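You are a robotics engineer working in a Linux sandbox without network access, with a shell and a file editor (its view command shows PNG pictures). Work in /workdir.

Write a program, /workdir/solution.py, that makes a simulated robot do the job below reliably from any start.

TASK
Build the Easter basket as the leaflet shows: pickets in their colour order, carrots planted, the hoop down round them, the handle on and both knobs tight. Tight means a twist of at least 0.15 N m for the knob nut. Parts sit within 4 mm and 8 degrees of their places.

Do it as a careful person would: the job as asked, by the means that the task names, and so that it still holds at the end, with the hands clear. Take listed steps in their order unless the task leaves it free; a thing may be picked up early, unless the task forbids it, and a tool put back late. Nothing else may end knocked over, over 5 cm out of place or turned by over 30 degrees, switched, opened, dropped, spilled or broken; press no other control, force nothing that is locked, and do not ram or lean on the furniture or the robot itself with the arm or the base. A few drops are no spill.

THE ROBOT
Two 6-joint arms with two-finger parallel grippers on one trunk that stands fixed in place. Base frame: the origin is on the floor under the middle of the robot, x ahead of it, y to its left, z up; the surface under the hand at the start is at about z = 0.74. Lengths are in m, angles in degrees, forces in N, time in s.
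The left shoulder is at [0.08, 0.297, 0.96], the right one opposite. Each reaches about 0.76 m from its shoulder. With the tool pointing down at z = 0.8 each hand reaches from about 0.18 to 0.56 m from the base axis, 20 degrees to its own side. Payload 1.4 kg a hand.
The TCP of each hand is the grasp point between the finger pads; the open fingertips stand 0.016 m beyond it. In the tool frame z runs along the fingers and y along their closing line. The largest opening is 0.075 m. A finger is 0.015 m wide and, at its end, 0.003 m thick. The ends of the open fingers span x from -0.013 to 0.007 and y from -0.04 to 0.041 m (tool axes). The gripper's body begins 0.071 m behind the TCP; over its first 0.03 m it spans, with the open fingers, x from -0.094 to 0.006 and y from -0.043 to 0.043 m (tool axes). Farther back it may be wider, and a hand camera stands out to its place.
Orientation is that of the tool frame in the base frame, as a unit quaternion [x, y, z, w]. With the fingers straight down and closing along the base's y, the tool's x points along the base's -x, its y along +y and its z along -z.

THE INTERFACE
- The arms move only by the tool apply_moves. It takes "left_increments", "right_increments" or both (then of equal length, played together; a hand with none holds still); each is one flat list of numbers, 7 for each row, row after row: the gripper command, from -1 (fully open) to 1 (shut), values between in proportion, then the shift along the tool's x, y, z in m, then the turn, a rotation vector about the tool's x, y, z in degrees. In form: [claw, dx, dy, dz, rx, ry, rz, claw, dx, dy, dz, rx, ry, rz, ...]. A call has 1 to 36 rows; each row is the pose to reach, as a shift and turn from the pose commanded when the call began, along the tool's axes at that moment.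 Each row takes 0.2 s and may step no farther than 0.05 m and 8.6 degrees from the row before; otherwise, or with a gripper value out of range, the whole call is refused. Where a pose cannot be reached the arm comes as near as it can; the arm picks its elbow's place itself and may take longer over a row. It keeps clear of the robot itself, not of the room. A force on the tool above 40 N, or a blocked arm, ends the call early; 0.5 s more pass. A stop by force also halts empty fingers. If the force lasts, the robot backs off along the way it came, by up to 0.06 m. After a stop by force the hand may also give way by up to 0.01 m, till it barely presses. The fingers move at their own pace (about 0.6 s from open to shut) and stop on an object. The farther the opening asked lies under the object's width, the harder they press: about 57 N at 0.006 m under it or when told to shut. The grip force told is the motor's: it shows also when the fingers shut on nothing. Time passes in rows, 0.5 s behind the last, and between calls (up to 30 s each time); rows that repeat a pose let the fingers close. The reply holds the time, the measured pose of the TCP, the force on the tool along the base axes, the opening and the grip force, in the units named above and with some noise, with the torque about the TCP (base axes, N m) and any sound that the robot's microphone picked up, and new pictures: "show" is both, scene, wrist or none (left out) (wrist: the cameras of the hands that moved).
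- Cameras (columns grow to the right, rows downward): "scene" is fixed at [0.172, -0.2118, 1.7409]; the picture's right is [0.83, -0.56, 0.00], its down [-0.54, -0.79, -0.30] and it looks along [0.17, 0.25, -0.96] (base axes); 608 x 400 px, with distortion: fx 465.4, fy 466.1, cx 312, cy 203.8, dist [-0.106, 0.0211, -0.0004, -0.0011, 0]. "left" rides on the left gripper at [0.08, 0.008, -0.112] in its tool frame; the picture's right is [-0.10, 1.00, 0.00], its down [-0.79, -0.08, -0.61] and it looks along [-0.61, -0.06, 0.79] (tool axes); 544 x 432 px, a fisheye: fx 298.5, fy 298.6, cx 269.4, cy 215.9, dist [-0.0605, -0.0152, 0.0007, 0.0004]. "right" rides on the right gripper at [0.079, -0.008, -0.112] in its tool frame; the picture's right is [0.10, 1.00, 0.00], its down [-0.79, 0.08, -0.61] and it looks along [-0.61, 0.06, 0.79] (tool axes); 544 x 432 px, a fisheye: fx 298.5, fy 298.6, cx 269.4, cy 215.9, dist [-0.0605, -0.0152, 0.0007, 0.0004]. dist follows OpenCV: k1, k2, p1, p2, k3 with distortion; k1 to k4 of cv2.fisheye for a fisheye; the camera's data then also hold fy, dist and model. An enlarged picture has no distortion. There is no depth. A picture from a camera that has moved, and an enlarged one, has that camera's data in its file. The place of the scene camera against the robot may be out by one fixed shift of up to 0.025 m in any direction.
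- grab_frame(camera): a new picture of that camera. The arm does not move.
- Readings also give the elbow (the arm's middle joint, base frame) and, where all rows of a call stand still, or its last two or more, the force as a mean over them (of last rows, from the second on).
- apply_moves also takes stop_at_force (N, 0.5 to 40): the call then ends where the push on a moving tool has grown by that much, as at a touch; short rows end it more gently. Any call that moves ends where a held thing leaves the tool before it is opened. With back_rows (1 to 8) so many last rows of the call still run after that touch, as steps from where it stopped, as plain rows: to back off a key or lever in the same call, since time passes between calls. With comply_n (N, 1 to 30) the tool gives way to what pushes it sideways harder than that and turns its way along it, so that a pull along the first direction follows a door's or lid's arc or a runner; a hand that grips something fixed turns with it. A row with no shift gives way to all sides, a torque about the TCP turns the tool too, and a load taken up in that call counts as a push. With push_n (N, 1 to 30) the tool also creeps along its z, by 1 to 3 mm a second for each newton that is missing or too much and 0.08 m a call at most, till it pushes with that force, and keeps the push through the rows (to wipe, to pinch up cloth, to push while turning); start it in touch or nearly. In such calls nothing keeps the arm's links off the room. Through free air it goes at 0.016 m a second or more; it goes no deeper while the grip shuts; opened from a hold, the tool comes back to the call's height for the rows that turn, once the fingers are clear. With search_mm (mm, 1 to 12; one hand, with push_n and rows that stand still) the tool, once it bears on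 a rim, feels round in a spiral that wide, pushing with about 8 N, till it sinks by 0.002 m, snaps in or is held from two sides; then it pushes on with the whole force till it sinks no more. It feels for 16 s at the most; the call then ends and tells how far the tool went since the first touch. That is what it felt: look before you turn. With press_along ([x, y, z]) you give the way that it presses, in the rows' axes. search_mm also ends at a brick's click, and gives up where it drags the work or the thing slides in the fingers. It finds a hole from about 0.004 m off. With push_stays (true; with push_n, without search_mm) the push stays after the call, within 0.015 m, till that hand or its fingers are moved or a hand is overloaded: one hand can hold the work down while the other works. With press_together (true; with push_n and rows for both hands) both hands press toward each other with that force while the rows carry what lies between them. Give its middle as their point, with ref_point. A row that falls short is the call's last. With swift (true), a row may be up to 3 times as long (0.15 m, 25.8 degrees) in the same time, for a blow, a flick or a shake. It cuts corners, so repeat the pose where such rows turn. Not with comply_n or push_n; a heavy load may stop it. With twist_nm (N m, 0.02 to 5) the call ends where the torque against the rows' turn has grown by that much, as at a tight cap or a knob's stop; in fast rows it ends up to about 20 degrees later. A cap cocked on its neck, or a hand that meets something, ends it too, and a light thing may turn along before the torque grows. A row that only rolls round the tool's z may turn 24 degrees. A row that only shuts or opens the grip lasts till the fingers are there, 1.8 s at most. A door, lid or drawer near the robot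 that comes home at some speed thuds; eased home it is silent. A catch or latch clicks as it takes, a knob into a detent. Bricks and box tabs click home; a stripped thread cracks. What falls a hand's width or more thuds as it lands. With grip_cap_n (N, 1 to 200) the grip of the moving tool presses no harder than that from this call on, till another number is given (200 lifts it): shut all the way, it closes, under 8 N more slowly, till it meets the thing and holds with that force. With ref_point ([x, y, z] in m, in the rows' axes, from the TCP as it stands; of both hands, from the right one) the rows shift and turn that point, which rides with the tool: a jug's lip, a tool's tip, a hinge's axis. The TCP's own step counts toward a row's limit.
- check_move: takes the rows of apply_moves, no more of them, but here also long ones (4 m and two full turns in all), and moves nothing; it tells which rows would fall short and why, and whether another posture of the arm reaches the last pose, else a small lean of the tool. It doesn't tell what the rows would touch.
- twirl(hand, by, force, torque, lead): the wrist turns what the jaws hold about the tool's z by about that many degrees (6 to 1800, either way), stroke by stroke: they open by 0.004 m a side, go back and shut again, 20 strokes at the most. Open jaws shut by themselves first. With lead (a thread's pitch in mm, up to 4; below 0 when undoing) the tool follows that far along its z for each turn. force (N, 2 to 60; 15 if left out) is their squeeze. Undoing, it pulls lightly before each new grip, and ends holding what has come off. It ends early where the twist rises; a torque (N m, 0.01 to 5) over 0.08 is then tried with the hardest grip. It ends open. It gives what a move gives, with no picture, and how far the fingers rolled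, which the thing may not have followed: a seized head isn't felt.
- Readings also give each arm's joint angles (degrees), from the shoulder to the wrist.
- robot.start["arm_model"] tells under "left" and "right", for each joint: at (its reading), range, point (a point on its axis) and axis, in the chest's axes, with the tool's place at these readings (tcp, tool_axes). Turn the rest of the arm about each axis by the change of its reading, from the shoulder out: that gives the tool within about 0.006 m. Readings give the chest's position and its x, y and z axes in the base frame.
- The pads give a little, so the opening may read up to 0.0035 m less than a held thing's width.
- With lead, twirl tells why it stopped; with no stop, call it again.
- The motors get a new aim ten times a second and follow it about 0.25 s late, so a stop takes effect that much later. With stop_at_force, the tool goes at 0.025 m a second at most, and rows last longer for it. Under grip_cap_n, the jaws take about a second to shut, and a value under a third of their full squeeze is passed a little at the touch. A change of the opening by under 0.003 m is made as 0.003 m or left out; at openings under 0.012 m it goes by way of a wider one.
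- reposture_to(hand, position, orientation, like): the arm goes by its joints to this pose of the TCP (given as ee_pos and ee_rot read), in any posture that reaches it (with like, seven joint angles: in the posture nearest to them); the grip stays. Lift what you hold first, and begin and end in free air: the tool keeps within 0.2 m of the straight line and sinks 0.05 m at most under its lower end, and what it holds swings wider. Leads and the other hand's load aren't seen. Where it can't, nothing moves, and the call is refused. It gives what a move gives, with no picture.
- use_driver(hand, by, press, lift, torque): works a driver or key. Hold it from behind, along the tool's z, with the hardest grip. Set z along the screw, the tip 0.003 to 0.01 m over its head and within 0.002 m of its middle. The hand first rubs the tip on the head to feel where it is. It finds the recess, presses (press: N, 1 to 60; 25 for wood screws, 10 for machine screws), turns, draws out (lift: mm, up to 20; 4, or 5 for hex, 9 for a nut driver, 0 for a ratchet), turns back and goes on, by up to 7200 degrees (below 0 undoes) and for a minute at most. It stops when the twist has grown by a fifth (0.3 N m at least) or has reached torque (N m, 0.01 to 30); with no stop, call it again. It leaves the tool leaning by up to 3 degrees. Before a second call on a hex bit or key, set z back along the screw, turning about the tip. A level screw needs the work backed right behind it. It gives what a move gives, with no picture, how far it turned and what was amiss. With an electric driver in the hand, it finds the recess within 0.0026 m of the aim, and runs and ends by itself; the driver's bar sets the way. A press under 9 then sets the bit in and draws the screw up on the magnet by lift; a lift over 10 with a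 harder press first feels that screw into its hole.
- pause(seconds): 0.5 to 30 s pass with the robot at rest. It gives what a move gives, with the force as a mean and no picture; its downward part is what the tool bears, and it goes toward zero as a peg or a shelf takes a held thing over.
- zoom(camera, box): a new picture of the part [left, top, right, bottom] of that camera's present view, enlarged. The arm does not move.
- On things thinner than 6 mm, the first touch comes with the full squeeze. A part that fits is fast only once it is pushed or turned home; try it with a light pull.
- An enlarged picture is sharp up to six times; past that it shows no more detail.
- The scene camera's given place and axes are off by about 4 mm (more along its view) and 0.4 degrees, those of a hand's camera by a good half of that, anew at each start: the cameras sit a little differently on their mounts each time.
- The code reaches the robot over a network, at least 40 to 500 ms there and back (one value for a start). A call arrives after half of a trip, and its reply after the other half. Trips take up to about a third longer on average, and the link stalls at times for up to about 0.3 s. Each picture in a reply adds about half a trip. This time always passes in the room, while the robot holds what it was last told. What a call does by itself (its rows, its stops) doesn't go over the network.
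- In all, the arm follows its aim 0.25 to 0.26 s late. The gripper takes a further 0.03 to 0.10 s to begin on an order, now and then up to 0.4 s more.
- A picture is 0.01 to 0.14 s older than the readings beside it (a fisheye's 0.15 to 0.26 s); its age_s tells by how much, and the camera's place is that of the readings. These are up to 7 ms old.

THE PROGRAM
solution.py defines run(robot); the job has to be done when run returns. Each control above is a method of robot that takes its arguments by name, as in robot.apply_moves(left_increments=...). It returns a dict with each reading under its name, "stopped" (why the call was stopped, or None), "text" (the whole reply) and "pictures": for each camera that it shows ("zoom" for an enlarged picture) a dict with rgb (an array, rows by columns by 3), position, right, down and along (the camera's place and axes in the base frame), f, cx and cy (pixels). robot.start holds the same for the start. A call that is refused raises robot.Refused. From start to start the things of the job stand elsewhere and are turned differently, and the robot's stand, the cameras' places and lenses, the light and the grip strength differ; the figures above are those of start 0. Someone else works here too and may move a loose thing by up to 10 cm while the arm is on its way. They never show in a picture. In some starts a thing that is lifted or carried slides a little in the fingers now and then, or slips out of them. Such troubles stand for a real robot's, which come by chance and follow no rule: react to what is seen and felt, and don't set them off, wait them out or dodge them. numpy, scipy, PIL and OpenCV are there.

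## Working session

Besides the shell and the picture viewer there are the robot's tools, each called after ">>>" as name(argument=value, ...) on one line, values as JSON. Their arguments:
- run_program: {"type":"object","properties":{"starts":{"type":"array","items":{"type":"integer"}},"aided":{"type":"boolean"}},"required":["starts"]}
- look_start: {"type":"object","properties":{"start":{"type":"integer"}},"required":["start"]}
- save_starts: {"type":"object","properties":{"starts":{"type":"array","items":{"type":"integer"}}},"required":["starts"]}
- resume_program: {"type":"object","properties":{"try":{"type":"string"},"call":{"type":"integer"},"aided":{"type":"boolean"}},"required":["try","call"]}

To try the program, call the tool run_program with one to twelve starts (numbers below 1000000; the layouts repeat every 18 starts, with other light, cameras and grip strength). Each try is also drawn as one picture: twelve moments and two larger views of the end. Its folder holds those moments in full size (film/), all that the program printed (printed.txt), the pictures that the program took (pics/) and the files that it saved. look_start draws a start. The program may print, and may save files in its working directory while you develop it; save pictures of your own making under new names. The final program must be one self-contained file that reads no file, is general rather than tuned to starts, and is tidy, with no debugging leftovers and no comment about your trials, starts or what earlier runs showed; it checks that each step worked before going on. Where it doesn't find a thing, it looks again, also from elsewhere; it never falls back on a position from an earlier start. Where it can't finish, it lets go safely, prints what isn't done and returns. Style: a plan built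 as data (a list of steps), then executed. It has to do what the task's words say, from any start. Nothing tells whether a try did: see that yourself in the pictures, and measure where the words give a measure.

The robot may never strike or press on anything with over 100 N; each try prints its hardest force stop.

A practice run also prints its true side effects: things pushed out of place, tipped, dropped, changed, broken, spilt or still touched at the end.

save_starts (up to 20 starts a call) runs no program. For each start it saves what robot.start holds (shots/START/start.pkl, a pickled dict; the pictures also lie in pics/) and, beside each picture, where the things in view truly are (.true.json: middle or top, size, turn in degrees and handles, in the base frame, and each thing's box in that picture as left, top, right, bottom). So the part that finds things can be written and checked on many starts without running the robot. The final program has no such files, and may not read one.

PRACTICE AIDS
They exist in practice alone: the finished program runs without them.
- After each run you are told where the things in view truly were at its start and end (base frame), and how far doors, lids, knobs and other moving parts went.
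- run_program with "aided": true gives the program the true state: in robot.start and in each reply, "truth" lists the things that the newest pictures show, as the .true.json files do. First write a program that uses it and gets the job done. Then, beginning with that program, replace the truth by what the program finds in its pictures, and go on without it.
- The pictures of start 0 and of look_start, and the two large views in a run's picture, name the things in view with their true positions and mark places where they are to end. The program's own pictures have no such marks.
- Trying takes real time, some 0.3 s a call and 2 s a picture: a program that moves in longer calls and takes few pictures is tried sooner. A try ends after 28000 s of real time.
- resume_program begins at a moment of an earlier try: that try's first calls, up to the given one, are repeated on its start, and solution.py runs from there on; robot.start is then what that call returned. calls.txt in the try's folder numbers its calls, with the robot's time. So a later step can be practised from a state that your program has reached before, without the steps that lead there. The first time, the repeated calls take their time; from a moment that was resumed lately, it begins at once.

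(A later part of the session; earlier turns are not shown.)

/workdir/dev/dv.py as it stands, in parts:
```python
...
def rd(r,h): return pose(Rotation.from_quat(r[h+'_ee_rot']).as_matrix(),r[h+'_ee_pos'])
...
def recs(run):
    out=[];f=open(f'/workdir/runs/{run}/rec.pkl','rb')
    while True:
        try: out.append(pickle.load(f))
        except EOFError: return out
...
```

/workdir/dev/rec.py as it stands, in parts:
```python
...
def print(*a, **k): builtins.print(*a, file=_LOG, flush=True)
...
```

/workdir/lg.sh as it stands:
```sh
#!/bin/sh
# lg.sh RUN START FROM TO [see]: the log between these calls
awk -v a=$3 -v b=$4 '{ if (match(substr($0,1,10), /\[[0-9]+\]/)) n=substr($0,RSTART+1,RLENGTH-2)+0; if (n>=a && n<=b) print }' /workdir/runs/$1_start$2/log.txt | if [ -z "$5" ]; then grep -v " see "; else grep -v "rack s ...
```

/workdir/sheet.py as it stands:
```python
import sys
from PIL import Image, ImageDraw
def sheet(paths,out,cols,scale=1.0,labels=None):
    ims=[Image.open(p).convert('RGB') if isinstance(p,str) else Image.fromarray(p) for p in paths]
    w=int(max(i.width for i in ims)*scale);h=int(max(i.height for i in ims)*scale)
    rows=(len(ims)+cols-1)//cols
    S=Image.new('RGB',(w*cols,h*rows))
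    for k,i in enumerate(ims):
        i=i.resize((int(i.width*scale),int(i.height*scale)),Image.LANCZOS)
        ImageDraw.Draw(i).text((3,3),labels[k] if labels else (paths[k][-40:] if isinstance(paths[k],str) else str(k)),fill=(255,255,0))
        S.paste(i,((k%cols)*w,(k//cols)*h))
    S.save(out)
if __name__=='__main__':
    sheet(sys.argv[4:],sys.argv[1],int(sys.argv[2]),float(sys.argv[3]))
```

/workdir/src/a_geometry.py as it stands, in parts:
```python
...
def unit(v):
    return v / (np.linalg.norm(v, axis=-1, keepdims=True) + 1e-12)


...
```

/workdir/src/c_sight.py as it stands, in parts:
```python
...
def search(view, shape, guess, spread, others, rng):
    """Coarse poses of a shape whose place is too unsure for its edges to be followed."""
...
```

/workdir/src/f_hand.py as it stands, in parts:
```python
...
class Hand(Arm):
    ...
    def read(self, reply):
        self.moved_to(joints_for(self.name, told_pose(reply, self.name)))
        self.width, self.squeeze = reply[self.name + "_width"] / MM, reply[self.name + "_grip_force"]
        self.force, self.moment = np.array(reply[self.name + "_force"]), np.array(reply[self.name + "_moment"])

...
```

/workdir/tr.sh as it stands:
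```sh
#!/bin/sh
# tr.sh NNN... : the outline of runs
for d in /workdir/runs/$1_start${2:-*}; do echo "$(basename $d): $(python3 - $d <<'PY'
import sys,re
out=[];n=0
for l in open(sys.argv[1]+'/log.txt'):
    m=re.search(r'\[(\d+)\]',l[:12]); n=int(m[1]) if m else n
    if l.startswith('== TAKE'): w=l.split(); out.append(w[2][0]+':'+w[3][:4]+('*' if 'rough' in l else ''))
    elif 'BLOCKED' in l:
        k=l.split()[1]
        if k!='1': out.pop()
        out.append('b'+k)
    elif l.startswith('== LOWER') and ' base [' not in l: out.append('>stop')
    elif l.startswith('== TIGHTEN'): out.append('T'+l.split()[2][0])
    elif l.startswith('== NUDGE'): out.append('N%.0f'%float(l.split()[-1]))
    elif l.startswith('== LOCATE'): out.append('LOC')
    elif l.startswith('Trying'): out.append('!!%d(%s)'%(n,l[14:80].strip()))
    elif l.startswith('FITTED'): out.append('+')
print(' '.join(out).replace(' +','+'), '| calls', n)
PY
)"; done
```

>>> run_program(starts=[109,110,111,112,117,121])

```text
start 109: the program ran to its end; ended at 1719 s after 807 calls; force stops 0; side effects: none; picture: runs/046_start109/film.png
truly, at the start (base frame, m): basket base middle [0.449, -0.079, 0.816], turned -141.0 degrees; pink picket middle [0.477, 0.19, 0.791], turned -95.0 degrees; yellow picket middle [0.428, 0.142, 0.791], turned -95.0 degrees; blue picket middle [0.389, 0.197, 0.791], turned -95.0 degrees; lilac picket middle [0.52, 0.186, 0.791], turned -95.0 degrees; lilac picket middle [0.472, 0.138, 0.791], turned -95.0 degrees; blue picket middle [0.433, 0.194, 0.791], turned -95.0 degrees; yellow picket middle [0.384, 0.146, 0.791], turned -95.0 degrees; pink picket middle [0.516, 0.134, 0.791], turned -95.0 degrees; felt carrot middle [0.269, 0.158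, 0.798], turned -92.0 degrees; felt carrot middle [0.267, 0.102, 0.798], turned -92.0 degrees; felt carrot middle [0.264, 0.047, 0.798], turned -92.0 degrees; basket hoop middle [0.456, -0.267, 0.747], turned -11.0 degrees; basket handle middle [0.295, -0.088, 0.757], turned -88.0 degrees; knob nut middle [0.236, -0.224, 0.752], turned -138.0 degrees; knob nut middle [0.351, -0.377, 0.752], turned -172.0 degrees
truly, at the end (base frame, m): basket base middle [0.393, -0.242, 0.816], turned 15.0 degrees; pink picket middle [0.359, -0.295, 0.791], turned 15.0 degrees; yellow picket middle [0.397, -0.198, 0.791], turned -165.0 degrees; blue picket middle [0.419, -0.279, 0.791], turned 15.0 degrees; lilac picket middle [0.449, -0.271, 0.791], turned 15.0 degrees; lilac picket middle [0.337, -0.214, 0.791], turned 15.0 degrees; blue picket middle [0.367, -0.206, 0.791], turned 15.0 degrees; yellow picket middle [0.389, -0.287, 0.791], turned 15.0 degrees; pink picket middle [0.427, -0.19, 0.791], turned 15.0 degrees; felt carrot middle [0.355, -0.252, 0.798], turned -45.0 degrees; felt carrot middle [0.393, -0.242, 0.798], turned -166.0 degrees; felt carrot middle [0.431, -0.231, 0.798], turned 59.0 degrees; basket hoop middle [0.393, -0.242, 0.811], turned 15.0 degrees; basket handle middle [0.394, -0.241, 0.892], turned -165.0 degrees; knob nut middle [0.318, -0.262, 0.894], turned 151.0 degrees; knob nut middle [0.468, -0.221, 0.894], turned -132.0 degrees
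fitted 15 calls 807 real 1905 busy 1711

start 110: the program ran to its end; ended at 1183 s after 691 calls; force stops 0; side effects: none; picture: runs/046_start110/film.png
truly, at the start (base frame, m): basket base middle [0.41, -0.078, 0.816], turned 100.0 degrees; pink picket middle [0.504, 0.174, 0.791], turned -83.0 degrees; yellow picket middle [0.467, 0.117, 0.791], turned -83.0 degrees; blue picket middle [0.417, 0.163, 0.791], turned -83.0 degrees; lilac picket middle [0.548, 0.18, 0.791], turned -83.0 degrees; lilac picket middle [0.511, 0.123, 0.791], turned -83.0 degrees; blue picket middle [0.461, 0.169, 0.791], turned -83.0 degrees; yellow picket middle [0.423, 0.112, 0.791], turned -83.0 degrees; pink picket middle [0.554, 0.128, 0.791], turned -83.0 degrees; felt carrot middle [0.21, 0.152, 0.798], turned -86.0 degrees; felt carrot middle [0.214, 0.096, 0.798], turned -86.0 degrees; felt carrot middle [0.217, 0.04, 0.798], turned -86.0 degrees; basket hoop middle [0.447, -0.302, 0.747], turned -171.0 degrees; basket handle middle [0.216, -0.133, 0.757], turned 66.0 degrees; knob nut middle [0.537, -0.027, 0.752], turned 85.0 degrees; knob nut middle [0.241, -0.36, 0.752], turned 80.0 degrees
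truly, at the end (base frame, m): basket base middle [0.381, -0.137, 0.816], turned 176.0 degrees; pink picket middle [0.332, -0.176, 0.791], turned -4.0 degrees; yellow picket middle [0.399, -0.097, 0.791], turned -4.0 degrees; blue picket middle [0.394, -0.181, 0.791], turned -4.0 degrees; lilac picket middle [0.424, -0.183, 0.791], turned -4.0 degrees; lilac picket middle [0.338, -0.09, 0.791], turned -4.0 degrees; blue picket middle [0.369, -0.094, 0.792], turned -4.0 degrees; yellow picket middle [0.363, -0.176, 0.791], turned -4.0 degrees; pink picket middle [0.43, -0.1, 0.791], turned -4.0 degrees; felt carrot middle [0.381, -0.137, 0.798], turned -78.0 degrees; felt carrot middle [0.342, -0.134, 0.798], turned -6.0 degrees; felt carrot middle [0.417, -0.135, 0.797], turned -15.0 degrees; basket hoop middle [0.381, -0.137, 0.811], turned 176.0 degrees; basket handle middle [0.38, -0.137, 0.892], turned -4.0 degrees; knob nut middle [0.304, -0.131, 0.894], turned 91.0 degrees; knob nut middle [0.459, -0.143, 0.894], turned 16.0 degrees
fitted 14 calls 691 real 1823 busy 1397

start 111: the program ran to its end; ended at 1309 s after 765 calls; force stops 0; side effects: none; picture: runs/046_start111/film.png
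truly, at the start (base frame, m): basket base middle [0.428, -0.063, 0.816], turned -88.0 degrees; pink picket middle [0.467, 0.14, 0.791], turned -99.0 degrees; yellow picket middle [0.415, 0.095, 0.791], turned -99.0 degrees; blue picket middle [0.38, 0.153, 0.791], turned -99.0 degrees; lilac picket middle [0.51, 0.133, 0.791], turned -99.0 degrees; lilac picket middle [0.459, 0.089, 0.791], turned -99.0 degrees; blue picket middle [0.423, 0.147, 0.791], turned -99.0 degrees; yellow picket middle [0.372, 0.102, 0.791], turned -99.0 degrees; pink picket middle [0.502, 0.082, 0.791], turned -99.0 degrees; felt carrot middle [0.262, 0.07, 0.798], turned -95.0 degrees; felt carrot middle [0.258, 0.015, 0.798], turned -95.0 degrees; felt carrot middle [0.253, -0.041, 0.798], turned -95.0 degrees; basket hoop middle [0.461, -0.304, 0.747], turned 125.0 degrees; basket handle middle [0.208, 0.219, 0.757], turned -89.0 degrees; knob nut middle [0.529, -0.163, 0.752], turned -40.0 degrees; knob nut middle [0.226, -0.172, 0.752], turned 103.0 degrees
truly, at the end (base frame, m): basket base middle [0.376, -0.135, 0.816], turned 19.0 degrees; pink picket middle [0.346, -0.191, 0.791], turned 19.0 degrees; yellow picket middle [0.376, -0.089, 0.791], turned -161.0 degrees; blue picket middle [0.404, -0.17, 0.791], turned 19.0 degrees; lilac picket middle [0.434, -0.16, 0.791], turned 19.0 degrees; lilac picket middle [0.318, -0.112, 0.791], turned 19.0 degrees; blue picket middle [0.347, -0.102, 0.791], turned -161.0 degrees; yellow picket middle [0.375, -0.181, 0.791], turned 19.0 degrees; pink picket middle [0.405, -0.079, 0.791], turned -161.0 degrees; felt carrot middle [0.375, -0.135, 0.798], turned -55.0 degrees; felt carrot middle [0.413, -0.122, 0.798], turned 168.0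 degrees; felt carrot middle [0.338, -0.148, 0.798], turned -114.0 degrees; basket hoop middle [0.375, -0.135, 0.811], turned -161.0 degrees; basket handle middle [0.376, -0.134, 0.892], turned 19.0 degrees; knob nut middle [0.449, -0.109, 0.894], turned -68.0 degrees; knob nut middle [0.302, -0.16, 0.894], turned -85.0 degrees
fitted 15 calls 765 real 1808 busy 1425

start 112: the program ran to its end; ended at 802 s after 414 calls; force stops 0; side effects: none; picture: runs/046_start112/film.png
truly, at the start (base frame, m): basket base middle [0.549, 0.055, 0.816], turned -81.0 degrees; pink picket middle [0.566, 0.301, 0.791], turned -89.0 degrees; yellow picket middle [0.523, 0.248, 0.791], turned -89.0 degrees; blue picket middle [0.478, 0.3, 0.791], turned -89.0 degrees; lilac picket middle [0.61, 0.301, 0.791], turned -89.0 degrees; lilac picket middle [0.567, 0.249, 0.791], turned -89.0 degrees; blue picket middle [0.522, 0.3, 0.791], turned -89.0 degrees; yellow picket middle [0.479, 0.248, 0.791], turned -89.0 degrees; pink picket middle [0.611, 0.249, 0.791], turned -89.0 degrees; felt carrot middle [0.355, 0.264, 0.798], turned -100.0 degrees; felt carrot middle [0.345, 0.209, 0.798], turned -100.0 degrees; felt carrot middle [0.336, 0.153, 0.798], turned -100.0 degrees; basket hoop middle [0.45, -0.167, 0.747], turned 72.0 degrees; basket handle middle [0.421, 0.102, 0.757], turned -91.0 degrees; knob nut middle [0.638, -0.08, 0.752], turned 84.0 degrees; knob nut middle [0.334, 0.047, 0.752], turned 33.0 degrees
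truly, at the end (base frame, m): basket base middle [0.427, -0.145, 0.816], turned -91.0 degrees; pink picket middle [0.387, -0.098, 0.791], turned -91.0 degrees; yellow picket middle [0.386, -0.129, 0.791], turned 89.0 degrees; blue picket middle [0.386, -0.159, 0.791], turned -91.0 degrees; lilac picket middle [0.47, -0.099, 0.791], turned -91.0 degrees; lilac picket middle [0.385, -0.191, 0.792], turned 89.0 degrees; blue picket middle [0.47, -0.13, 0.791], turned -91.0 degrees; yellow picket middle [0.47, -0.161, 0.791], turned -91.0 degrees; pink picket middle [0.469, -0.191, 0.791], turned -91.0 degrees; felt carrot middle [0.43, -0.148, 0.798], turned 102.0 degrees; felt carrot middle [0.432, -0.109, 0.797], turned -150.0 degrees; felt carrot middle [0.431, -0.189, 0.797], turned -32.0 degrees; basket hoop middle [0.427, -0.145, 0.811], turned 89.0 degrees; basket handle middle [0.427, -0.144, 0.892], turned -91.0 degrees; knob nut middle [0.638, -0.08, 0.752], turned 84.0 degrees; knob nut middle [0.334, 0.047, 0.752], turned 33.0 degrees
fitted 10 calls 414 real 980 busy 825

start 117: the program ran to its end; ended at 432 s after 241 calls; force stops 0; side effects: none; picture: runs/046_start117/film.png
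truly, at the start (base frame, m): basket base middle [0.551, 0.002, 0.816], turned 164.0 degrees; pink picket middle [0.594, 0.229, 0.791], turned -93.0 degrees; yellow picket middle [0.547, 0.179, 0.791], turned -93.0 degrees; blue picket middle [0.506, 0.234, 0.791], turned -93.0 degrees; lilac picket middle [0.638, 0.227, 0.791], turned -93.0 degrees; lilac picket middle [0.591, 0.177, 0.791], turned -93.0 degrees; blue picket middle [0.55, 0.231, 0.791], turned -93.0 degrees; yellow picket middle [0.503, 0.182, 0.791], turned -93.0 degrees; pink picket middle [0.635, 0.175, 0.791], turned -93.0 degrees; felt carrot middle [0.386, 0.233, 0.798], turned -105.0 degrees; felt carrot middle [0.372, 0.179, 0.798], turned -105.0 degrees; felt carrot middle [0.358, 0.124, 0.798], turned -105.0 degrees; basket hoop middle [0.586, -0.237, 0.747], turned 77.0 degrees; basket handle middle [0.385, -0.017, 0.757], turned -96.0 degrees; knob nut middle [0.412, -0.232, 0.752], turned 147.0 degrees; knob nut middle [0.294, -0.177, 0.752], turned -81.0 degrees
truly, at the end (base frame, m): basket base middle [0.482, 0.025, 0.816], turned 91.0 degrees; pink picket middle [0.593, 0.229, 0.791], turned -93.0 degrees; yellow picket middle [0.547, 0.18, 0.791], turned -93.0 degrees; blue picket middle [0.437, 0.009, 0.791], turned -89.0 degrees; lilac picket middle [0.637, 0.227, 0.791], turned -93.0 degrees; lilac picket middle [0.439, -0.022, 0.791], turned -89.0 degrees; blue picket middle [0.549, 0.232, 0.791], turned -93.0 degrees; yellow picket middle [0.439, 0.04, 0.791], turned 91.0 degrees; pink picket middle [0.439, 0.071, 0.791], turned -89.0 degrees; felt carrot middle [0.483, -0.015, 0.798], turned -149.0 degrees; felt carrot middle [0.481, 0.064, 0.798], turned -179.0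 degrees; felt carrot middle [0.375, 0.128, 0.769], turned 171.0 degrees; basket hoop middle [0.586, -0.237, 0.747], turned 77.0 degrees; basket handle middle [0.385, -0.017, 0.757], turned -96.0 degrees; knob nut middle [0.412, -0.232, 0.752], turned 147.0 degrees; knob nut middle [0.294, -0.177, 0.752], turned -81.0 degrees
fitted 6 calls 241 real 529 busy 445

start 121: the program ran to its end; ended at 698 s after 354 calls; force stops 0; side effects: none; picture: runs/046_start121/film.png
truly, at the start (base frame, m): basket base middle [0.513, 0.085, 0.816], turned 90.0 degrees; pink picket middle [0.422, 0.348, 0.791], turned -80.0 degrees; yellow picket middle [0.388, 0.289, 0.791], turned -80.0 degrees; blue picket middle [0.336, 0.333, 0.791], turned -80.0 degrees; lilac picket middle [0.466, 0.355, 0.791], turned -80.0 degrees; lilac picket middle [0.431, 0.296, 0.791], turned -80.0 degrees; blue picket middle [0.379, 0.34, 0.791], turned -80.0 degrees; yellow picket middle [0.345, 0.281, 0.791], turned -80.0 degrees; pink picket middle [0.475, 0.304, 0.791], turned -80.0 degrees; felt carrot middle [0.266, 0.338, 0.798], turned -102.0 degrees; felt carrot middle [0.255, 0.283, 0.798], turned -102.0 degrees; felt carrot middle [0.243, 0.228, 0.798], turned -102.0 degrees; basket hoop middle [0.302, -0.022, 0.747], turned 81.0 degrees; basket handle middle [0.191, -0.047, 0.757], turned -83.0 degrees; knob nut middle [0.376, 0.152, 0.752], turned 85.0 degrees; knob nut middle [0.417, -0.166, 0.752], turned -143.0 degrees
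truly, at the end (base frame, m): basket base middle [0.472, 0.129, 0.816], turned 75.0 degrees; pink picket middle [0.501, 0.073, 0.791], turned 75.0 degrees; yellow picket middle [0.51, 0.102, 0.791], turned 74.0 degrees; blue picket middle [0.428, 0.125, 0.792], turned -105.0 degrees; lilac picket middle [0.418, 0.096, 0.791], turned 75.0 degrees; lilac picket middle [0.526, 0.162, 0.791], turned -105.0 degrees; blue picket middle [0.518, 0.132, 0.791], turned -105.0 degrees; yellow picket middle [0.435, 0.155, 0.791], turned -106.0 degrees; pink picket middle [0.444, 0.186, 0.791], turned -105.0 degrees; felt carrot middle [0.462, 0.09, 0.798], turned -11.0 degrees; felt carrot middle [0.482, 0.167, 0.798], turned 119.0 degrees; felt carrot middle [0.473, 0.128, 0.798], turned 45.0 degrees; basket hoop middle [0.472, 0.129, 0.811], turned -106.0 degrees; basket handle middle [0.191, -0.047, 0.757], turned -83.0 degrees; knob nut middle [0.376, 0.152, 0.752], turned 85.0 degrees; knob nut middle [0.417, -0.166, 0.752], turned -143.0 degrees
fitted 12 calls 354 real 1032 busy 696
```

```bash
cd /workdir; ./tr.sh 046
```

```text
046_start109: !!36(not found: handle.) r:base >stop l:lila+ l:blue+ l:yell+ l:pink+ r:carr+ l:carr+ r:carr !!240(the carrot is not where it was.) LOC r:base >stop l:carr+ l:pink+ r:yell+ l:blue b1+ l:lila+ N5 N4 r:hoop+ r:base >stop r:hand+ r:knob Tr+ r:knob Tr+ | calls 807
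046_start110: l:lila b2+ l:blue+ l:yell+ l:pink+ r:carr b1+ r:carr+ r:base >stop l:carr+ l:pink+ l:yell b1+ l:blue+ l:lila b1+ !!299(the carrot is not where it was.) LOC r:hoop b1+ r:hand !!351(the right arm stopped: it fell short.) r:hand+ r:knob Tr+ r:knob Tr+ !!687(the carrot is not where it was.) LOC !!689(no way to bring the carrot.) !!689(no way to bring the carrot.) !!689(no way to bring the carrot.) | calls 691
046_start111: l:lila b2+ l:blue b1+ l:yell b9+ l:pink b1+ r:carr+ r:carr+ r:base >stop l:carr+ !!234(the yellow picket is not where it was.) LOC l:lila b5+ l:blue b1+ l:yell b1+ l:pink b1+ r:hoop+ r:base >stop l:hand*+ r:knob Tr+ r:knob !!616(the right arm stopped: it fell short.) Tr+ | calls 765
046_start112: l:base >stop l:lila+ l:blue+ l:yell+ l:pink+ l:carr+ l:carr+ l:carr+ l:pink* >stop l:pink+ l:yell+ l:blue b1+ l:lila* >stop b1 l:lila+ l:hoop+ l:base >stop r:hand+ !!411(the carrot is not where it was.) LOC !!412(no room for the carrot.) !!412(no room for the carrot.) !!412(no room for the carrot.) | calls 414
046_start117: l:base >stop l:lila*+ l:blue b2+ l:yell b1+ l:pink* >stop l:pink+ l:carr+ l:carr+ r:carr !!205(out of reach.) >stop !!208(out of reach.) !!221(the carrot stops short of its seat.) !!233(the carrot stops short of its seat.) >stop | calls 241
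046_start121: l:base >stop l:lila b2+ l:blue+ l:yell+ l:pink+ l:carr b5+ l:carr+ l:carr+ l:pink+ l:yell+ l:blue+ l:lila+ N5 l:hoop+ !!352(no way to bring the handle.) !!352(no way to bring the handle.) !!352(no way to bring the handle.) !!352(no way to bring the handle.) | calls 354
```

```bash
cd /workdir; grep -n "worst\|found at\|Trying\|LOWER.*base None" runs/046_start110/log.txt | cut -c1-150; ./lg.sh 046 110 294 301 see | grep -v "picket\|hoop\|handle\|nut"| cut -c1-110; echo; grep -n "worst\|found at\|Trying\|LOWER.*base None" runs/046_start112/log.txt | cut -c1-150;  awk '/== TAKE left base/{n++} n==2' runs/046_start112/log.txt | grep -v "see l [a-z]* rack\|nut\|hoop\|handle\|picket" | sed 's/  */ /g; s/ M \[[^]]*\]//' | cut -c1-130 | head -48
```

```text
292:   worst [0.2 0.7 0.3 2.5 0.8] 
413:   worst [0.7 0.8 0.2 2.5 0.8] 
439:== LOWER right base None [ 0.396 -0.148  0.74 ]
528:   worst [0.7 0.8 0.8 3.7 0.4] 
758:   worst [0.5 0.5 0.7 7.1 0.3] 
778:Trying again: the carrot is not where it was.
790:   found at [ 0.438 -0.148  0.798] lean 6
827:   worst [0.8 0.5 0.9 4.6 0.3] [-5.4 -3.5  1.3  1.4  1.2 -4.7 -5.4  0.2]
920:   worst [1.4 0.5 1.1 5.1 0.4] 
926:Trying again: the right arm stopped: it fell short.
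996:   worst [0.6 0.7 1.5 5.  0.7] 
1351:Trying again: the carrot is not where it was.
1372:   found at [ 0.431 -0.138  0.798] lean 9
1374:Trying again: no way to bring the carrot.
1376:Trying again: no way to bring the carrot.
1378:Trying again: no way to bring the carrot.
[294] t503 r travel [0.36 -0.251 0.991] err [-0.4 -0. -1.5 0.2 0.3 0.4] F [1.5 -2.2 0.3] w 74.9 0.0
 [295] see r base share 0.94/0.97 n 209 moved [-0.2 -0.1 -0.1 -0.2 0.1 0.1]
 [296] see r carrot share 0.81/0.99 n 52 moved [0.2 -0.4 2.5 1.4 0.7 0.1]
 [296] see r carrot share 0.95/0.95 n 54 moved [-0.4 0.6 -1. 10.2 2.2 -0.]
 [296] see r carrot share 0.90/0.90 n 47 moved [-0.7 -0.3 0.7 -0.7 1. -0.]
 [296] see r carrot share 0.89/0.89 n 49 moved [0.2 -0.4 0.5 -0.6 -2.7 0.]
 worst [0.5 0.5 0.7 7.1 0.3] 
CHECKPOINT 296 fitted 11 real 642
== INSPECT
[297] t507 r travel [0.36 -0.251 0.991] err [-1.5 1.2 -1.2 -0.3 0.1 0.1] F [-1. 2.5 -1.5] w 74.9 0.0
 [298] see r base share 0.94/0.96 n 209 moved [-0. 1.3 -0.6 -0.1 -0.1 -0.2]
 [299] see r carrot share 0.95/0.95 n 54 moved [-0.3 0.6 -1.5 4.2 0.8 0.]
 [299] see r carrot share 0.91/0.91 n 46 moved [-0.8 -0.3 -0.8 -1.3 1.8 0.]
 [299] see r carrot share 0.90/0.90 n 49 moved [0.2 -0.6 0.1 -0.6 -1. 0.]
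Trying again: the carrot is not where it was.
== LOCATE carrot [0.437 -0.146 0.798]
[300] t509 l glide z170.1 err [-0.7 -1.8 1.6 0.4 -0. 0.4] F [5.6 -8.4 1.6] w 19.2 0.1
[301] t510 l glide z218.4 err [0.9 -0.2 0. 0.2 0. -0.1] F [3.4 -5. 0.6] w 19.2 0.0

124:== LOWER left base None [0.492 0.104 0.74 ]
337:   worst [0.2 0.6 0.4 0.6 0.6] 
476:   worst [0.6 0.6 0.7 1.8 0.3] 
533:   worst [0.7 0.6 1.2 1.  0.4] 
840:   worst [0.9 0.6 1.1 2.7 0.7] 
878:   worst [1.1 0.6 1.  2.8 0.5] [ 0.7 -3.3  0.9  0.8  0.5  0.9  0.8  0.4]
948:   worst [1.1 0.6 1.  3.  0.4] 
980:== LOWER left base None [ 0.42  -0.148  0.74 ]
1099:Trying again: the carrot is not where it was.
1107:   found at [ 0.426 -0.195  0.798] lean 8
1109:Trying again: no room for the carrot.
1111:Trying again: no room for the carrot.
1113:Trying again: no room for the carrot.
== TAKE left base tilt 20 [0.499 0.099 0.741]
[365] t678 r travel [ 0.25 -0.45 1. ] err [ 0.2 2.2 1.9 -0.2 -0.1 0.1] F [ 0.3 0.6 -1.1] w 74.9 0.0
[366] t682 l travel [0.484 0.193 0.917] err [ 0.4 0. -1.5 -0. 0. 0.2] F [-3.7 0. -0.2] w 24.1 0.1
 [367] see l base share 0.91/0.92 n 302 moved [ 0.1 0.9 -1.3 -0.1 0.1 -0. ]
[368] t686 l glide z141.3 err [-0.4 0.3 0.3 -0. -0.1 0.2] F [0.5 0.4 2.6] w 24.1 0.0
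 [369] see l base share 0.84/0.87 n 284 moved [-0.6 0.2 -0.4 -0.1 0. -0.1]
 [369] see l base share 0.84/0.87 n 286 moved [-0.7 0.1 -0.7 -0.1 -0. -0.2]
[370] t688 l glide z124.4 err [-0.5 0.8 0.6 0.1 -0.2 0.1] F [0.9 0.6 2.2] w 24.1 0.0
 [371] see l base share 0.84/0.86 n 274 moved [-0.2 -0.2 -0.6 -0.2 0.1 -0. ]
 [371] see l base share 0.84/0.86 n 274 moved [-0.2 -0.3 -0.6 -0.2 0.1 -0. ]
[372] t690 l grip 0 F [-1.9 0.8 1.6] w 9.7 54.3
[373] t692 l glide z138.2 err [ 2.4 -1.6 -0.5 -0.1 -0.8 0.3] F [-0.6 0.4 -7. ] w 9.7 54.2
 [374] see l base share 0.82/0.84 n 258 moved [ 8.3 8.8 -4.9 3.5 -4. -1.1]
 [374] see l base share 0.82/0.84 n 256 moved [ 8.2 8.8 -5. 3.6 -4.1 -1.1]
== LOWER left base None [ 0.42 -0.148 0.74 ]
[375] t698 l travel [ 0.417 -0.067 0.879] err [ 2.5 -3.9 2.7 0.4 -0.8 -0.2] F [ 0.4 -0.2 -2.7] w 9.7 54.0
 [376] see l base share 0.12/0.15 n 264 moved [ 0.1 0.1 0. -0.1 -0. 0.1]
 [376] see l base share 0.84/0.86 n 259 moved [ 6.7 14.5 -3.8 3.1 -3. -5.9]
[377] t702 l glide z120.1 err [ 1.3 -1.9 4.1 0. -0.6 0.1] F [ 3.2 -2.5 -1.8] w 9.7 53.6
 miss [-2.6 -2.3 1.6 0.6 -0.1]
[379] t704 l grip 24 F [ 0.8 -0.1 -0.5] w 24.8 0.0
[380] t707 l glide z172.9 err [ 0.1 0.3 0.3 -0.2 -0.3 0.1] F [ 2.5 -3.5 -0.6] w 24.8 0.0
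 [381] see l base share 0.92/0.94 n 292 moved [-0.2 1.7 0.4 -0.1 -0.1 -0.7]
[382] t712 l travel [0.25 0.45 1. ] err [-1.1 -0. -0.3 -0. -0.1 0.3] F [-0.2 -0.3 -1.5] w 24.8 0.0
[383] t720 r travel [0.415 0.082 0.81 ] err [ 1. -2.3 -1.5 0.2 0.6 0.4] F [-3. -3.5 1.8] w 32.4 0.0
 [384] see r carrot rack share 1.00/1.00 n 77 moved [ 1.1 -1.3 -0.5 -0.1 0. -1. ]
[385] t722 r glide z70.0 err [ 0.2 -0.4 -2.4 -0.2 0.1 0.1] F [-6.5 -6.5 -0.6] w 32.4 0.0
 [386] see r carrot rack share 1.00/1.00 n 79 moved [ 0.4 0.2 -0.1 -0.1 0. -0. ]
[387] t724 r glide z54.0 err [ 2.7 3.9 -0.5 0.4 -0.4 -0.2] F [4.5 3.6 0.7] w 32.4 0.0
 [388] see r carrot rack share 1.00/1.00 n 70 moved [ 0.2 0.2 -0.1 -0.1 0. -0. ]
[389] t726 r glide z37.1 err [-1.1 -0.9 -1.3 -0.2 0.2 -0. ] F [-2.9 -3.6 1.7] w 32.4 0.0
 [390] see r carrot rack share 0.99/1.00 n 68 moved [ 0.2 0.1 -0.2 -0.1 0. -0. ]
[391] t728 r grip 0 F [0.8 0.3 2.7] w 17.3 53.7
[392] t730 r glide z49.7 err [-0.3 0.6 -1.5 -0.1 0.2 -0.3] F [ 1.3 1.1 -1.8] w 17.3 54.0
 [393] see r carrot rack share 1.00/1.00 n 77 moved [ 0.5 0.1 0.1 -0. 0. -0.1]
[394] t736 r travel [ 0.422 -0.152 0.944] err [-0.8 3.8 -1.2 -0.2 0.3 -0.1] F [1. 1.3 1. ] w 17.3 54.4
 [395] see r carrot rack share 0.92/0.92 n 49 moved [ 1.1 -0.7 -0.6 -0. 0.1 0. ]
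[396] t742 l travel [ 0.285 -0.08 0.967] err [ 0.7 0.6 0.1 -0.2 0.1 -0. ] F [ 1. -1. 2.7] w 74.9 0.1
[397] t743 r glide z201.2 err [ 0.5 0. 0.8 -0. -0. -0. ] F [ 2.3 0.6 -0.6] w 17.3 54.0
 [398] see l base share 0.90/0.97 n 301 moved [ 0.5 -0.8 2.4 -0.4 0.1 0.1]
 [399] see r base share 0.67/0.68 n 50 moved [-1.1 0.3 1.8 0. -0. 0.3]
 [399] see r base share 0.64/0.65 n 49 moved [-0.9 0.6 1.6 0. -0. 0.4]
[400] t747 r glide z180.7 err [ 0.4 -0.7 1.5 0.1 -0. 0.1] F [0.4 0.4 1.5] w 17.3 54.4
[401] t749 r glide z168.7 err [-0. 0.5 3.6 -0.1 0. -0.1] F [ 1.9 -0.9 4.5] w 17.3 54.2
 miss [0.5 0.1 0.6 0.1 0.1]
[403] t751 r grip 32 F [-0.3 -1.4 -0.5] w 32.0 0.1
[404] t753 r glide z205.2 err [ 0.1 -0.3 -0.2 -0.3 0.3 -0. ] F [ 2.9 0.8 -0.9] w 32.0 0.0
 [405] see r base share 0.95/0.95 n 51 moved [ 0.8 -0.1 -0.5 -0. -0.2 -0.1]
```

```bash
cd /workdir; cat > dev/q9.py <<'EOF'
from dv import *
import re,os
for d in sorted(glob.glob('runs/0[34]*_start*')):
    if not os.path.exists(d+'/log.txt') or not os.path.exists(d+'/rec.pkl'): continue
    L=open(d+'/log.txt').read().split('\n'); R=None; fitted=0
    first=next((int(m[1]) for l in L if (m:=re.search(r'\[(\d+)\]',l[:12]))),1)
    if first>3: continue
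    for i,l in enumerate(L):
        if m:=re.match(r'CHECKPOINT \d+ fitted (\d+)',l): fitted=int(m[1])
        m=re.match(r'== TAKE (\w+) base tilt (\d+) \[(.*)\]',l)
        if not m: continue
        h=m[1]; p=np.array(m[3].split(),float); n=None; mv={}
        for k in L[i+1:]:
            if k.startswith('   miss') or k.startswith('Trying'): break
            if g:=re.match(r'\[(\d+)\].* grip 0 ',k): n=int(g[1])
            if n and (g:=re.match(r'\s+\[(\d+)\] see %s base share (\S+)/.*moved \[(.*)\]'%h[0],k)): mv[g[1]]=np.array(g[3].split(),float)
        if not n or not mv: continue
        R=R or recs(os.path.basename(d)); r=R[n][2]; T=rd(r,h)
        ax=unit((T[:3,3]-p)*(1,1,0)); 
        cl=np.degrees(np.arccos(abs(unit(T[:3,1]*(1,1,0))@ax))); cam=np.degrees(np.arccos(np.clip(unit(T[:3,0]*(1,1,0))@ax,-1,1)))
        tot=sum(mv.values())
        print(os.path.basename(d),'n%2d'%fitted,'tilt',m[2].rjust(2),'closing %2.0f'%cl,'toolx %3.0f'%cam,'F%.0f'%r[h+'_grip_force'],'first %.1f total %.1f yaw %.1f'%(np.hypot(*list(mv.values())[0][3:5]),np.hypot(*tot[3:5]),tot[5]))
EOF
python3 dev/q9.py | sort -k6,6n
```

```text
036_start11 n 1 tilt 20 closing 61 toolx  30 F51 first 0.5 total 0.5 yaw 0.2
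036_start4 n 0 tilt 20 closing 19 toolx  71 F54 first 0.1 total 0.1 yaw 0.0
036_start8 n 0 tilt 20 closing 15 toolx  75 F59 first 0.1 total 0.0 yaw 0.0
041_start54 n 0 tilt 20 closing 10 toolx  81 F57 first 0.1 total 0.3 yaw 0.7
041_start57 n 7 tilt  0 closing  7 toolx  97 F54 first 0.4 total 0.5 yaw -0.2
041_start63 n 0 tilt 20 closing 72 toolx  19 F50 first 3.4 total 7.0 yaw 1.5
041_start67 n 0 tilt 10 closing  3 toolx  87 F50 first 0.0 total 0.1 yaw 0.1
046_start109 n 0 tilt  0 closing  7 toolx  82 F50 first 0.8 total 0.6 yaw 0.0
046_start109 n 6 tilt  0 closing 32 toolx  59 F50 first 0.5 total 0.5 yaw 0.7
046_start110 n 6 tilt 10 closing  7 toolx  83 F53 first 0.4 total 0.5 yaw 0.1
046_start111 n 6 tilt  0 closing  9 toolx  99 F54 first 0.3 total 0.3 yaw -0.3
046_start112 n 0 tilt 20 closing 22 toolx  68 F54 first 0.1 total 0.2 yaw 0.5
046_start117 n 0 tilt 20 closing 69 toolx  22 F50 first 0.4 total 0.3 yaw 0.1
046_start121 n 0 tilt 10 closing  4 toolx  87 F50 first 0.1 total 0.2 yaw 0.1
046_start109 n12 tilt  0 closing  4 toolx  85 F50 first 0.2 total 0.2 yaw 0.0
046_start111 n12 tilt  0 closing 13 toolx  77 F54 first 0.5 total 0.5 yaw 0.3
041_start57 n12 tilt  0 closing 16 toolx  74 F54 first 0.4 total 0.4 yaw 0.1
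046_start112 n12 tilt 20 closing 42 toolx  48 F54 first 5.5 total 9.8 yaw -7.0
```

```bash
cd /workdir; grep -n "^==\|CHECKP" runs/046_start110/log.txt | sed -n 22,52p | cut -c1-90; awk 'NR>=415 && NR<=530' runs/046_start110/log.txt | grep "^\[\|see . carrot share\|miss" | sed 's/  */ /g; s/ M \[[^]]*\]//' | cut -c1-120 | sed -n 6,60p
```

```text
415:== TAKE right base tilt 10 [ 0.421 -0.084  0.741]
439:== LOWER right base None [ 0.396 -0.148  0.74 ]
454:== TAKE left carrot tilt 50 [0.223 0.147 0.746]
493:== LOWER left carrot base [ 0.394 -0.15   0.746]
518:== INSPECT
529:CHECKPOINT 201 fitted 7 real 458
530:== TAKE left pink picket tilt 35 [0.567 0.121 0.746]
552:== LOWER left pink picket base [ 0.441 -0.108  0.746]
576:CHECKPOINT 222 fitted 8 real 501
577:== TAKE left yellow picket tilt 25 [0.479 0.11  0.746]
611:== LOWER left yellow picket base [ 0.41  -0.108  0.746]
638:CHECKPOINT 247 fitted 9 real 547
639:== TAKE left blue picket tilt 20 [0.476 0.162 0.746]
671:== LOWER left blue picket base [ 0.38  -0.108  0.747]
692:CHECKPOINT 270 fitted 10 real 589
693:== TAKE left lilac picket tilt 10 [0.526 0.115 0.746]
713:== LOWER left lilac picket base [ 0.348 -0.108  0.747]
738:== INSPECT
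759:CHECKPOINT 296 fitted 11 real 642
760:== INSPECT
779:== LOCATE carrot [ 0.437 -0.146  0.798]
791:CHECKPOINT 302 fitted 11 real 652
792:== INSPECT
828:== TAKE right hoop tilt 5 [ 0.458 -0.311  0.739]
848:== LOWER right hoop base [ 0.396 -0.151  0.805]
885:== INSPECT
921:CHECKPOINT 345 fitted 12 real 729
922:== TAKE right handle tilt 0 [ 0.228 -0.138  0.74 ]
927:CHECKPOINT 351 fitted 12 real 752
928:== TAKE right handle tilt 0 [ 0.228 -0.138  0.74 ]
942:== LOWER right handle base [ 0.396 -0.151  0.876]
[167] t293 r glide z138.3 err [ 1. 0.3 0.4 0. -0.2 -0.2] F [ 2.7 2.2 -3. ] w 9.6 51.5
[169] t298 r travel [ 0.318 -0.149 0.879] err [-0.7 2. -0.3 -0.2 0.1 0. ] F [-0.7 -0.2 -1.4] w 9.6 51.8
[171] t301 r glide z120.3 err [-1.9 -1.7 4.1 -0.2 0.1 0.2] F [-1.7 0.2 4.8] w 9.6 52.8
 miss [ 2.5 2.2 0.7 0.3 -0.2]
[173] t303 r grip 24 F [0.5 0.1 0.9] w 24.7 0.0
[174] t306 r glide z181.5 err [ 0.9 -0.1 -0.2 0. -0.1 0.2] F [-1. 0.2 -1.9] w 24.7 0.2
[176] t314 r travel [ 0.25 -0.45 1. ] err [ 0. -1.2 0.6 0.1 -0.5 -0.4] F [-0.4 0.2 -1.6] w 24.7 0.0
[177] t321 l travel [0.232 0.189 0.85 ] err [ 0.9 1.1 -0.2 -0.3 0.4 0.3] F [2. 1.7 0. ] w 32.2 0.0
 [178] see l carrot share 1.00/1.00 n 77 moved [ 0. 0.3 0.7 0.4 0.3 -0. ]
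[179] t322 l glide z110.2 err [-2.7 -0.4 -0.5 0.6 -0.1 -0.6] F [ 1. 0.9 -1.1] w 32.2 0.0
 [180] see l carrot share 1.00/1.00 n 78 moved [ 0.3 0.1 0.3 0. -0.4 -0. ]
[181] t325 l glide z92.6 err [ 0. 0.6 -0.2 0. 0.3 -0.4] F [ 0.2 0.5 -0.1] w 32.2 0.0
 [182] see l carrot share 0.98/0.99 n 78 moved [-0.2 0.1 -0.2 0.3 1.1 -0. ]
[183] t326 l glide z81.0 err [ 2.1 0.7 0.2 0. 0. -0.1] F [1.2 1.5 1.3] w 32.2 0.0
 [184] see l carrot share 0.96/0.99 n 77 moved [-0.2 0.1 0.1 -0.1 -0.3 -0. ]
[185] t328 l glide z81.0 err [ 1.8 -0.6 -0.5 -0. 0.1 0. ] F [ 1.6 -0.5 0.1] w 32.2 0.1
[186] t329 l grip 10 F [ 0.1 -0.1 1.1] w 13.5 17.6
[187] t331 l glide z108.2 err [ 1. -0. 1.1 0. 0. 0.5] F [ 0.2 -0.8 -2. ] w 13.5 17.0
 [188] see l carrot share 0.91/0.97 n 77 moved [-1.1 -1.7 0.7 -1.3 0.7 0. ]
[189] t336 l travel [ 0.394 -0.142 0.848] err [ 1.6 1.9 0.8 -0.2 0. 0.1] F [-1.1 2.3 1.1] w 13.5 17.5
 [190] see l carrot share 0.93/0.93 n 82 moved [-6.3 0.1 3.9 0.2 3.3 0. ]
[191] t337 l glide z104.7 err [ 0.2 1.8 0.5 -0. 0.3 0. ] F [-1.8 2.6 0.5] w 13.5 17.1
 [192] see l carrot share 0.90/0.90 n 41 moved [-4. 0.5 1.9 -0.1 -0.7 -0. ]
[193] t339 l glide z84.4 err [-0.5 0.1 1.2 0.3 -0.2 -0.1] F [1. 0.5 0.9] w 13.5 16.9
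[194] t341 l glide z77.4 err [-0.1 -0.4 3.3 0.2 -0. -0. ] F [0.1 1.1 2.7] w 13.5 17.0
 miss [ 0.3 0.4 0.3 0.1 -0. ]
[196] t343 l grip 32 F [-1.9 1.6 -1.3] w 32.5 0.1
[197] t345 l glide z110.7 err [-0.6 -1.5 0. -0.2 -0. 0.3] F [ 4.7 -4.3 -0.7] w 32.5 0.2
 [198] see l carrot share 0.94/0.95 n 90 moved [ 0. -0.3 -0.2 0.3 0.4 0. ]
[199] t350 r travel [ 0.241 -0.142 1.004] err [ 0.1 0.1 0.2 -0.4 0.1 0.3] F [0.5 0.9 0.5] w 74.9 0.0
 [201] see r carrot share 0.95/0.95 n 51 moved [-0.1 0.3 0.8 1.5 -0.4 -0. ]
```

```bash
cd /workdir; d=runs/046_start110/ov; python3 sheet.py v/a.png 4 0.5 $d/170.jpg $d/175.jpg $d/198.jpg $d/201.jpg $d/222.jpg $d/247.jpg $d/270.jpg $d/296.jpg 2>&1 | tail -1; ./lg.sh 046 110 186 193 see | cut -c1-110 | grep -v "nut\|hoop\|handle"
```

```text
[186] t329 l grip 10 F [0.1 -0.1 1.1] w 13.5 17.6
[187] t331 l glide z108.2 err [1. -0. 1.1 0. 0. 0.5] F [0.2 -0.8 -2.] w 13.5 17.0
 [188] see l carrot share 0.91/0.97 n 77 moved [-1.1 -1.7 0.7 -1.3 0.7 0.]
== LOWER left carrot base [0.394 -0.15 0.746]
[189] t336 l travel [0.394 -0.142 0.848] err [1.6 1.9 0.8 -0.2 0. 0.1] F [-1.1 2.3 1.1] w 13.5 17.5
 [190] see l base share 0.94/0.94 n 413 moved [0.3 2.2 1.1 0.2 -0.1 0.2]
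 [190] see l carrot share 0.93/0.93 n 82 moved [-6.3 0.1 3.9 0.2 3.3 0.]
[191] t337 l glide z104.7 err [0.2 1.8 0.5 -0. 0.3 0.] F [-1.8 2.6 0.5] w 13.5 17.1
 [192] see l base share 0.97/0.98 n 108 moved [-0.1 -0. 0.8 0.2 -0.1 0.2]
 [192] see l carrot share 0.90/0.90 n 41 moved [-4. 0.5 1.9 -0.1 -0.7 -0.]
[193] t339 l glide z84.4 err [-0.5 0.1 1.2 0.3 -0.2 -0.1] F [1. 0.5 0.9] w 13.5 16.9
```

View /workdir/v/a.png

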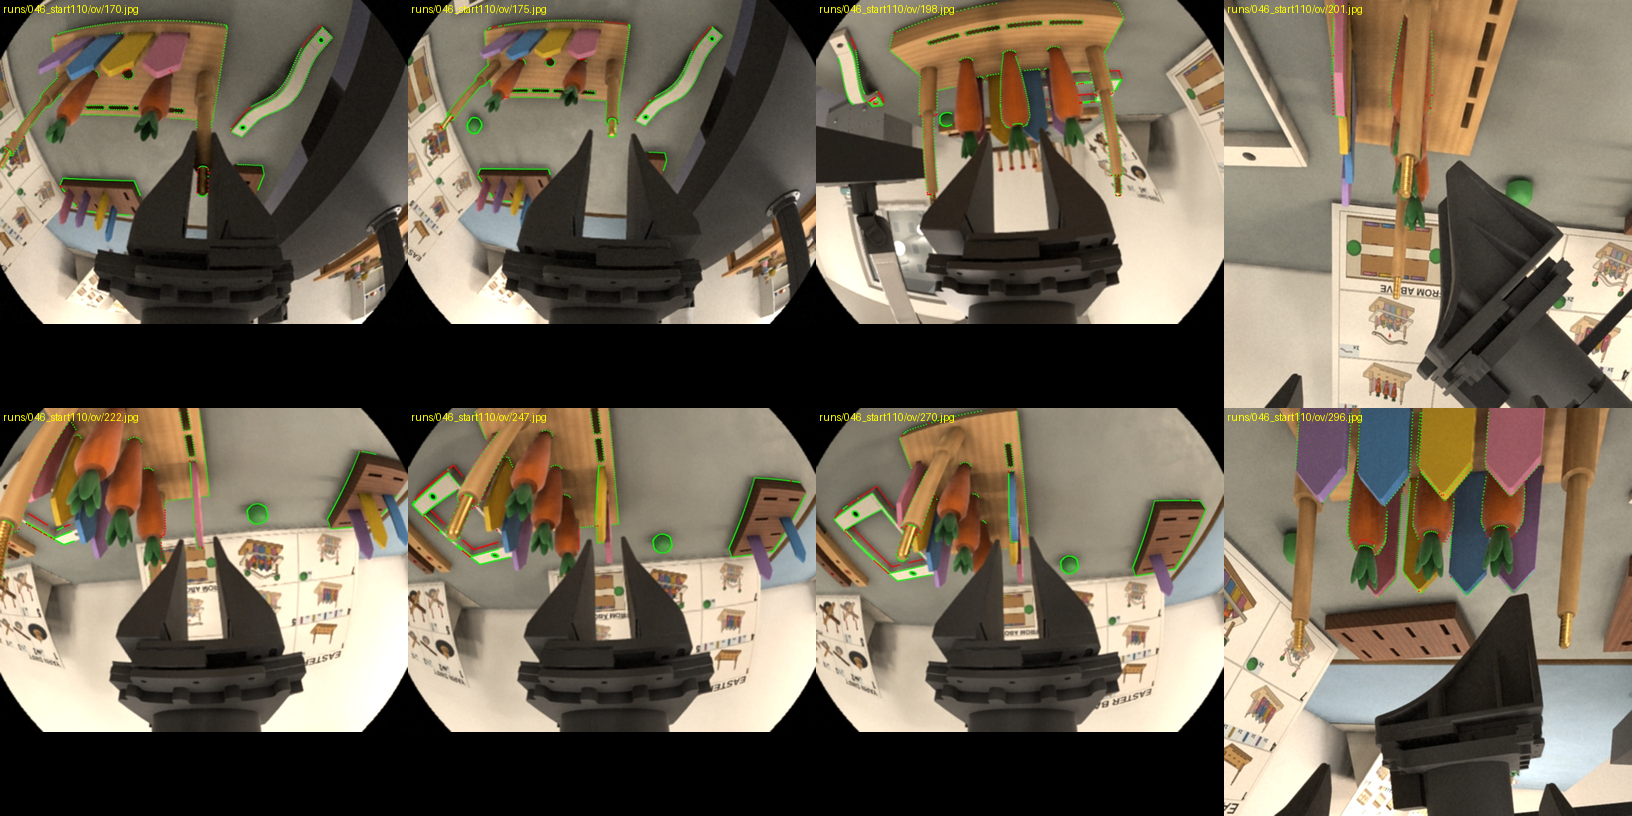

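```bash
cd /workdir; ./lg.sh 046 117 188 241 | cut -c1-125 | grep -v "travel \[0.25"
```

```text
[188] t319 l glide z139.0 err [-1.7 -0.4 -1.4 0. 0.1 -0.3] F [-0.2 1. -2.2] w 32.0 0.0
FITTED ('carrot', array([-0.1, -0. , 0. , 1.2, 0.]))
== INSPECT
[190] t323 r travel [0.32 -0.015 1.005] err [0.2 -3.2 -1.4 0.4 0.3 -0.1] F [1.2 0.3 1.1] w 74.9 0.1
 worst [1.2 0.8 0.7 2.7 1.] 
CHECKPOINT 192 fitted 6 real 394
== TAKE right carrot tilt 20 [0.345 0.12 0.746]
[194] t341 r travel [0.345 0.097 0.877] err [-0.6 3.2 -0.6 0.1 -0. -0.3] F [-1.9 -1.5 -0.1] w 32.4 0.1
[196] t344 r glide z100.9 err [0.9 1.7 1.1 0.3 -0.3 0.2] F [-3.3 -5.6 0.2] w 32.4 0.0
[198] t345 r glide z83.8 err [-0.4 1. -0.8 -0.4 -0.2 -0.1] F [0.9 0.2 -0.4] w 32.4 0.0
[200] t347 r glide z83.6 err [0.2 -0.5 -1. -0.2 -0.2 0.3] F [-5.9 -7.1 0.1] w 32.4 0.2
[201] t349 r grip 10 F [-3.7 -5.2 -0.1] w 13.3 18.7
[202] t351 r glide z109.9 err [-1.5 -0.5 -3.7 -0.2 0.2 -0.3] F [0.6 -0.3 -1.6] w 13.3 18.7
== LOWER right carrot base [0.468 0.015 0.747]
[204] t357 r travel [0.469 0.015 0.851] err [-0.8 4.1 1.6 0.4 -0.6 -0.9] F [3.9 2.1 0.9] w 13.3 19.2
Trying again: out of reach.
CHECKPOINT 205 fitted 6 real 432
== LOWER right carrot carrot rack [0.345 0.117 0.746]
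[207] t372 r travel [0.346 0.117 0.855] err [1. 1.8 -2.6 0.5 -0.1 0.4] F [-2.8 -4.7 -0.4] w 13.3 18.4
Trying again: out of reach.
CHECKPOINT 208 fitted 6 real 452
== LOWER right carrot base [0.469 0.015 0.747]
[210] t382 r travel [0.468 0.015 0.858] err [0.6 3.9 -0.6 -0.2 -0.3 -0.4] F [-4.4 -3.4 -1.1] w 13.3 19.1
[212] t384 r glide z116.6 err [-1.5 -1.4 -3.7 0.3 1. -0.] F [6.6 5.1 0.3] w 13.3 19.0
[214] t386 r glide z91.7 err [-0.7 -1. 2.2 0.5 0.4 0.1] F [5.3 3.1 3.3] w 13.3 18.8
[215] t387 r glide z84.7 err [-1.5 -0.4 8.9 -0. 0.2 -0.] F [0.6 -0.1 3.] w 13.3 18.8
[217] t389 r glide z82.5 err [-1.9 -1.1 11.9 0. 0.1 0.1] F [6.1 4.3 4.7] w 13.3 19.2
[219] t392 r glide z79.7 err [-2.3 -0.8 13.9 -0.1 0.2 0.] F [3.8 1.9 7.6] w 13.0 18.9
[221] t394 r glide z112.6 err [-0.2 -0.5 -2.7 0.1 0.3 0.] F [0.1 0.3 -1.7] w 13.3 18.6
Trying again: the carrot stops short of its seat.
CHECKPOINT 221 fitted 6 real 484
== LOWER right carrot base [0.47 0.015 0.747]
[222] t400 r travel [0.47 0.013 0.853] err [-2.8 2. -2.2 -0.5 0.6 -0.] F [7.5 5.5 0.5] w 13.3 19.0
[224] t402 r glide z112.4 err [1.2 0.9 1.9 0.3 0.1 -0.1] F [-5.7 -3.2 0.3] w 13.3 18.5
[226] t404 r glide z91.4 err [-0.7 0.7 3. 0.1 0. 0.] F [4.8 3.9 1.] w 13.3 19.3
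[227] t406 r glide z84.4 err [-0.7 0.2 8.2 -0.2 -0.3 0.2] F [3.7 2.7 6.3] w 13.0 18.6
[229] t408 r glide z83.4 err [-0.3 -0.4 9.8 0.1 -0.3 0.2] F [-1.5 -1. 4.2] w 13.0 18.9
[231] t410 r glide z81.4 err [-0.5 0.4 11.8 0.1 -0.3 0.1] F [-1.2 -1. 5.8] w 13.0 18.6
[233] t412 r glide z114.0 err [-0.1 -1.5 -0.6 -0.2 0.2 0.] F [4.2 3.5 0.] w 13.3 19.0
Trying again: the carrot stops short of its seat.
== LOWER right carrot carrot rack [0.362 0.172 0.746]
[234] t419 r travel [0.361 0.169 0.854] err [1.4 -3.3 -2.1 0.3 0.3 0.] F [-3.4 -4.9 0.] w 13.3 18.4
 [236] apply_moves stopped in row 1 (right hand): the force on the tool changed by as much as was asked; the commanded pose n
[239] t423 r grip 32 F [1.1 2.4 -1.3] w 32.0 0.0
[240] t426 r glide z159.8 err [-0.4 0.5 -3.4 -0.1 0.2 0.1] F [2.5 3.8 0.6] w 32.0 0.1
```

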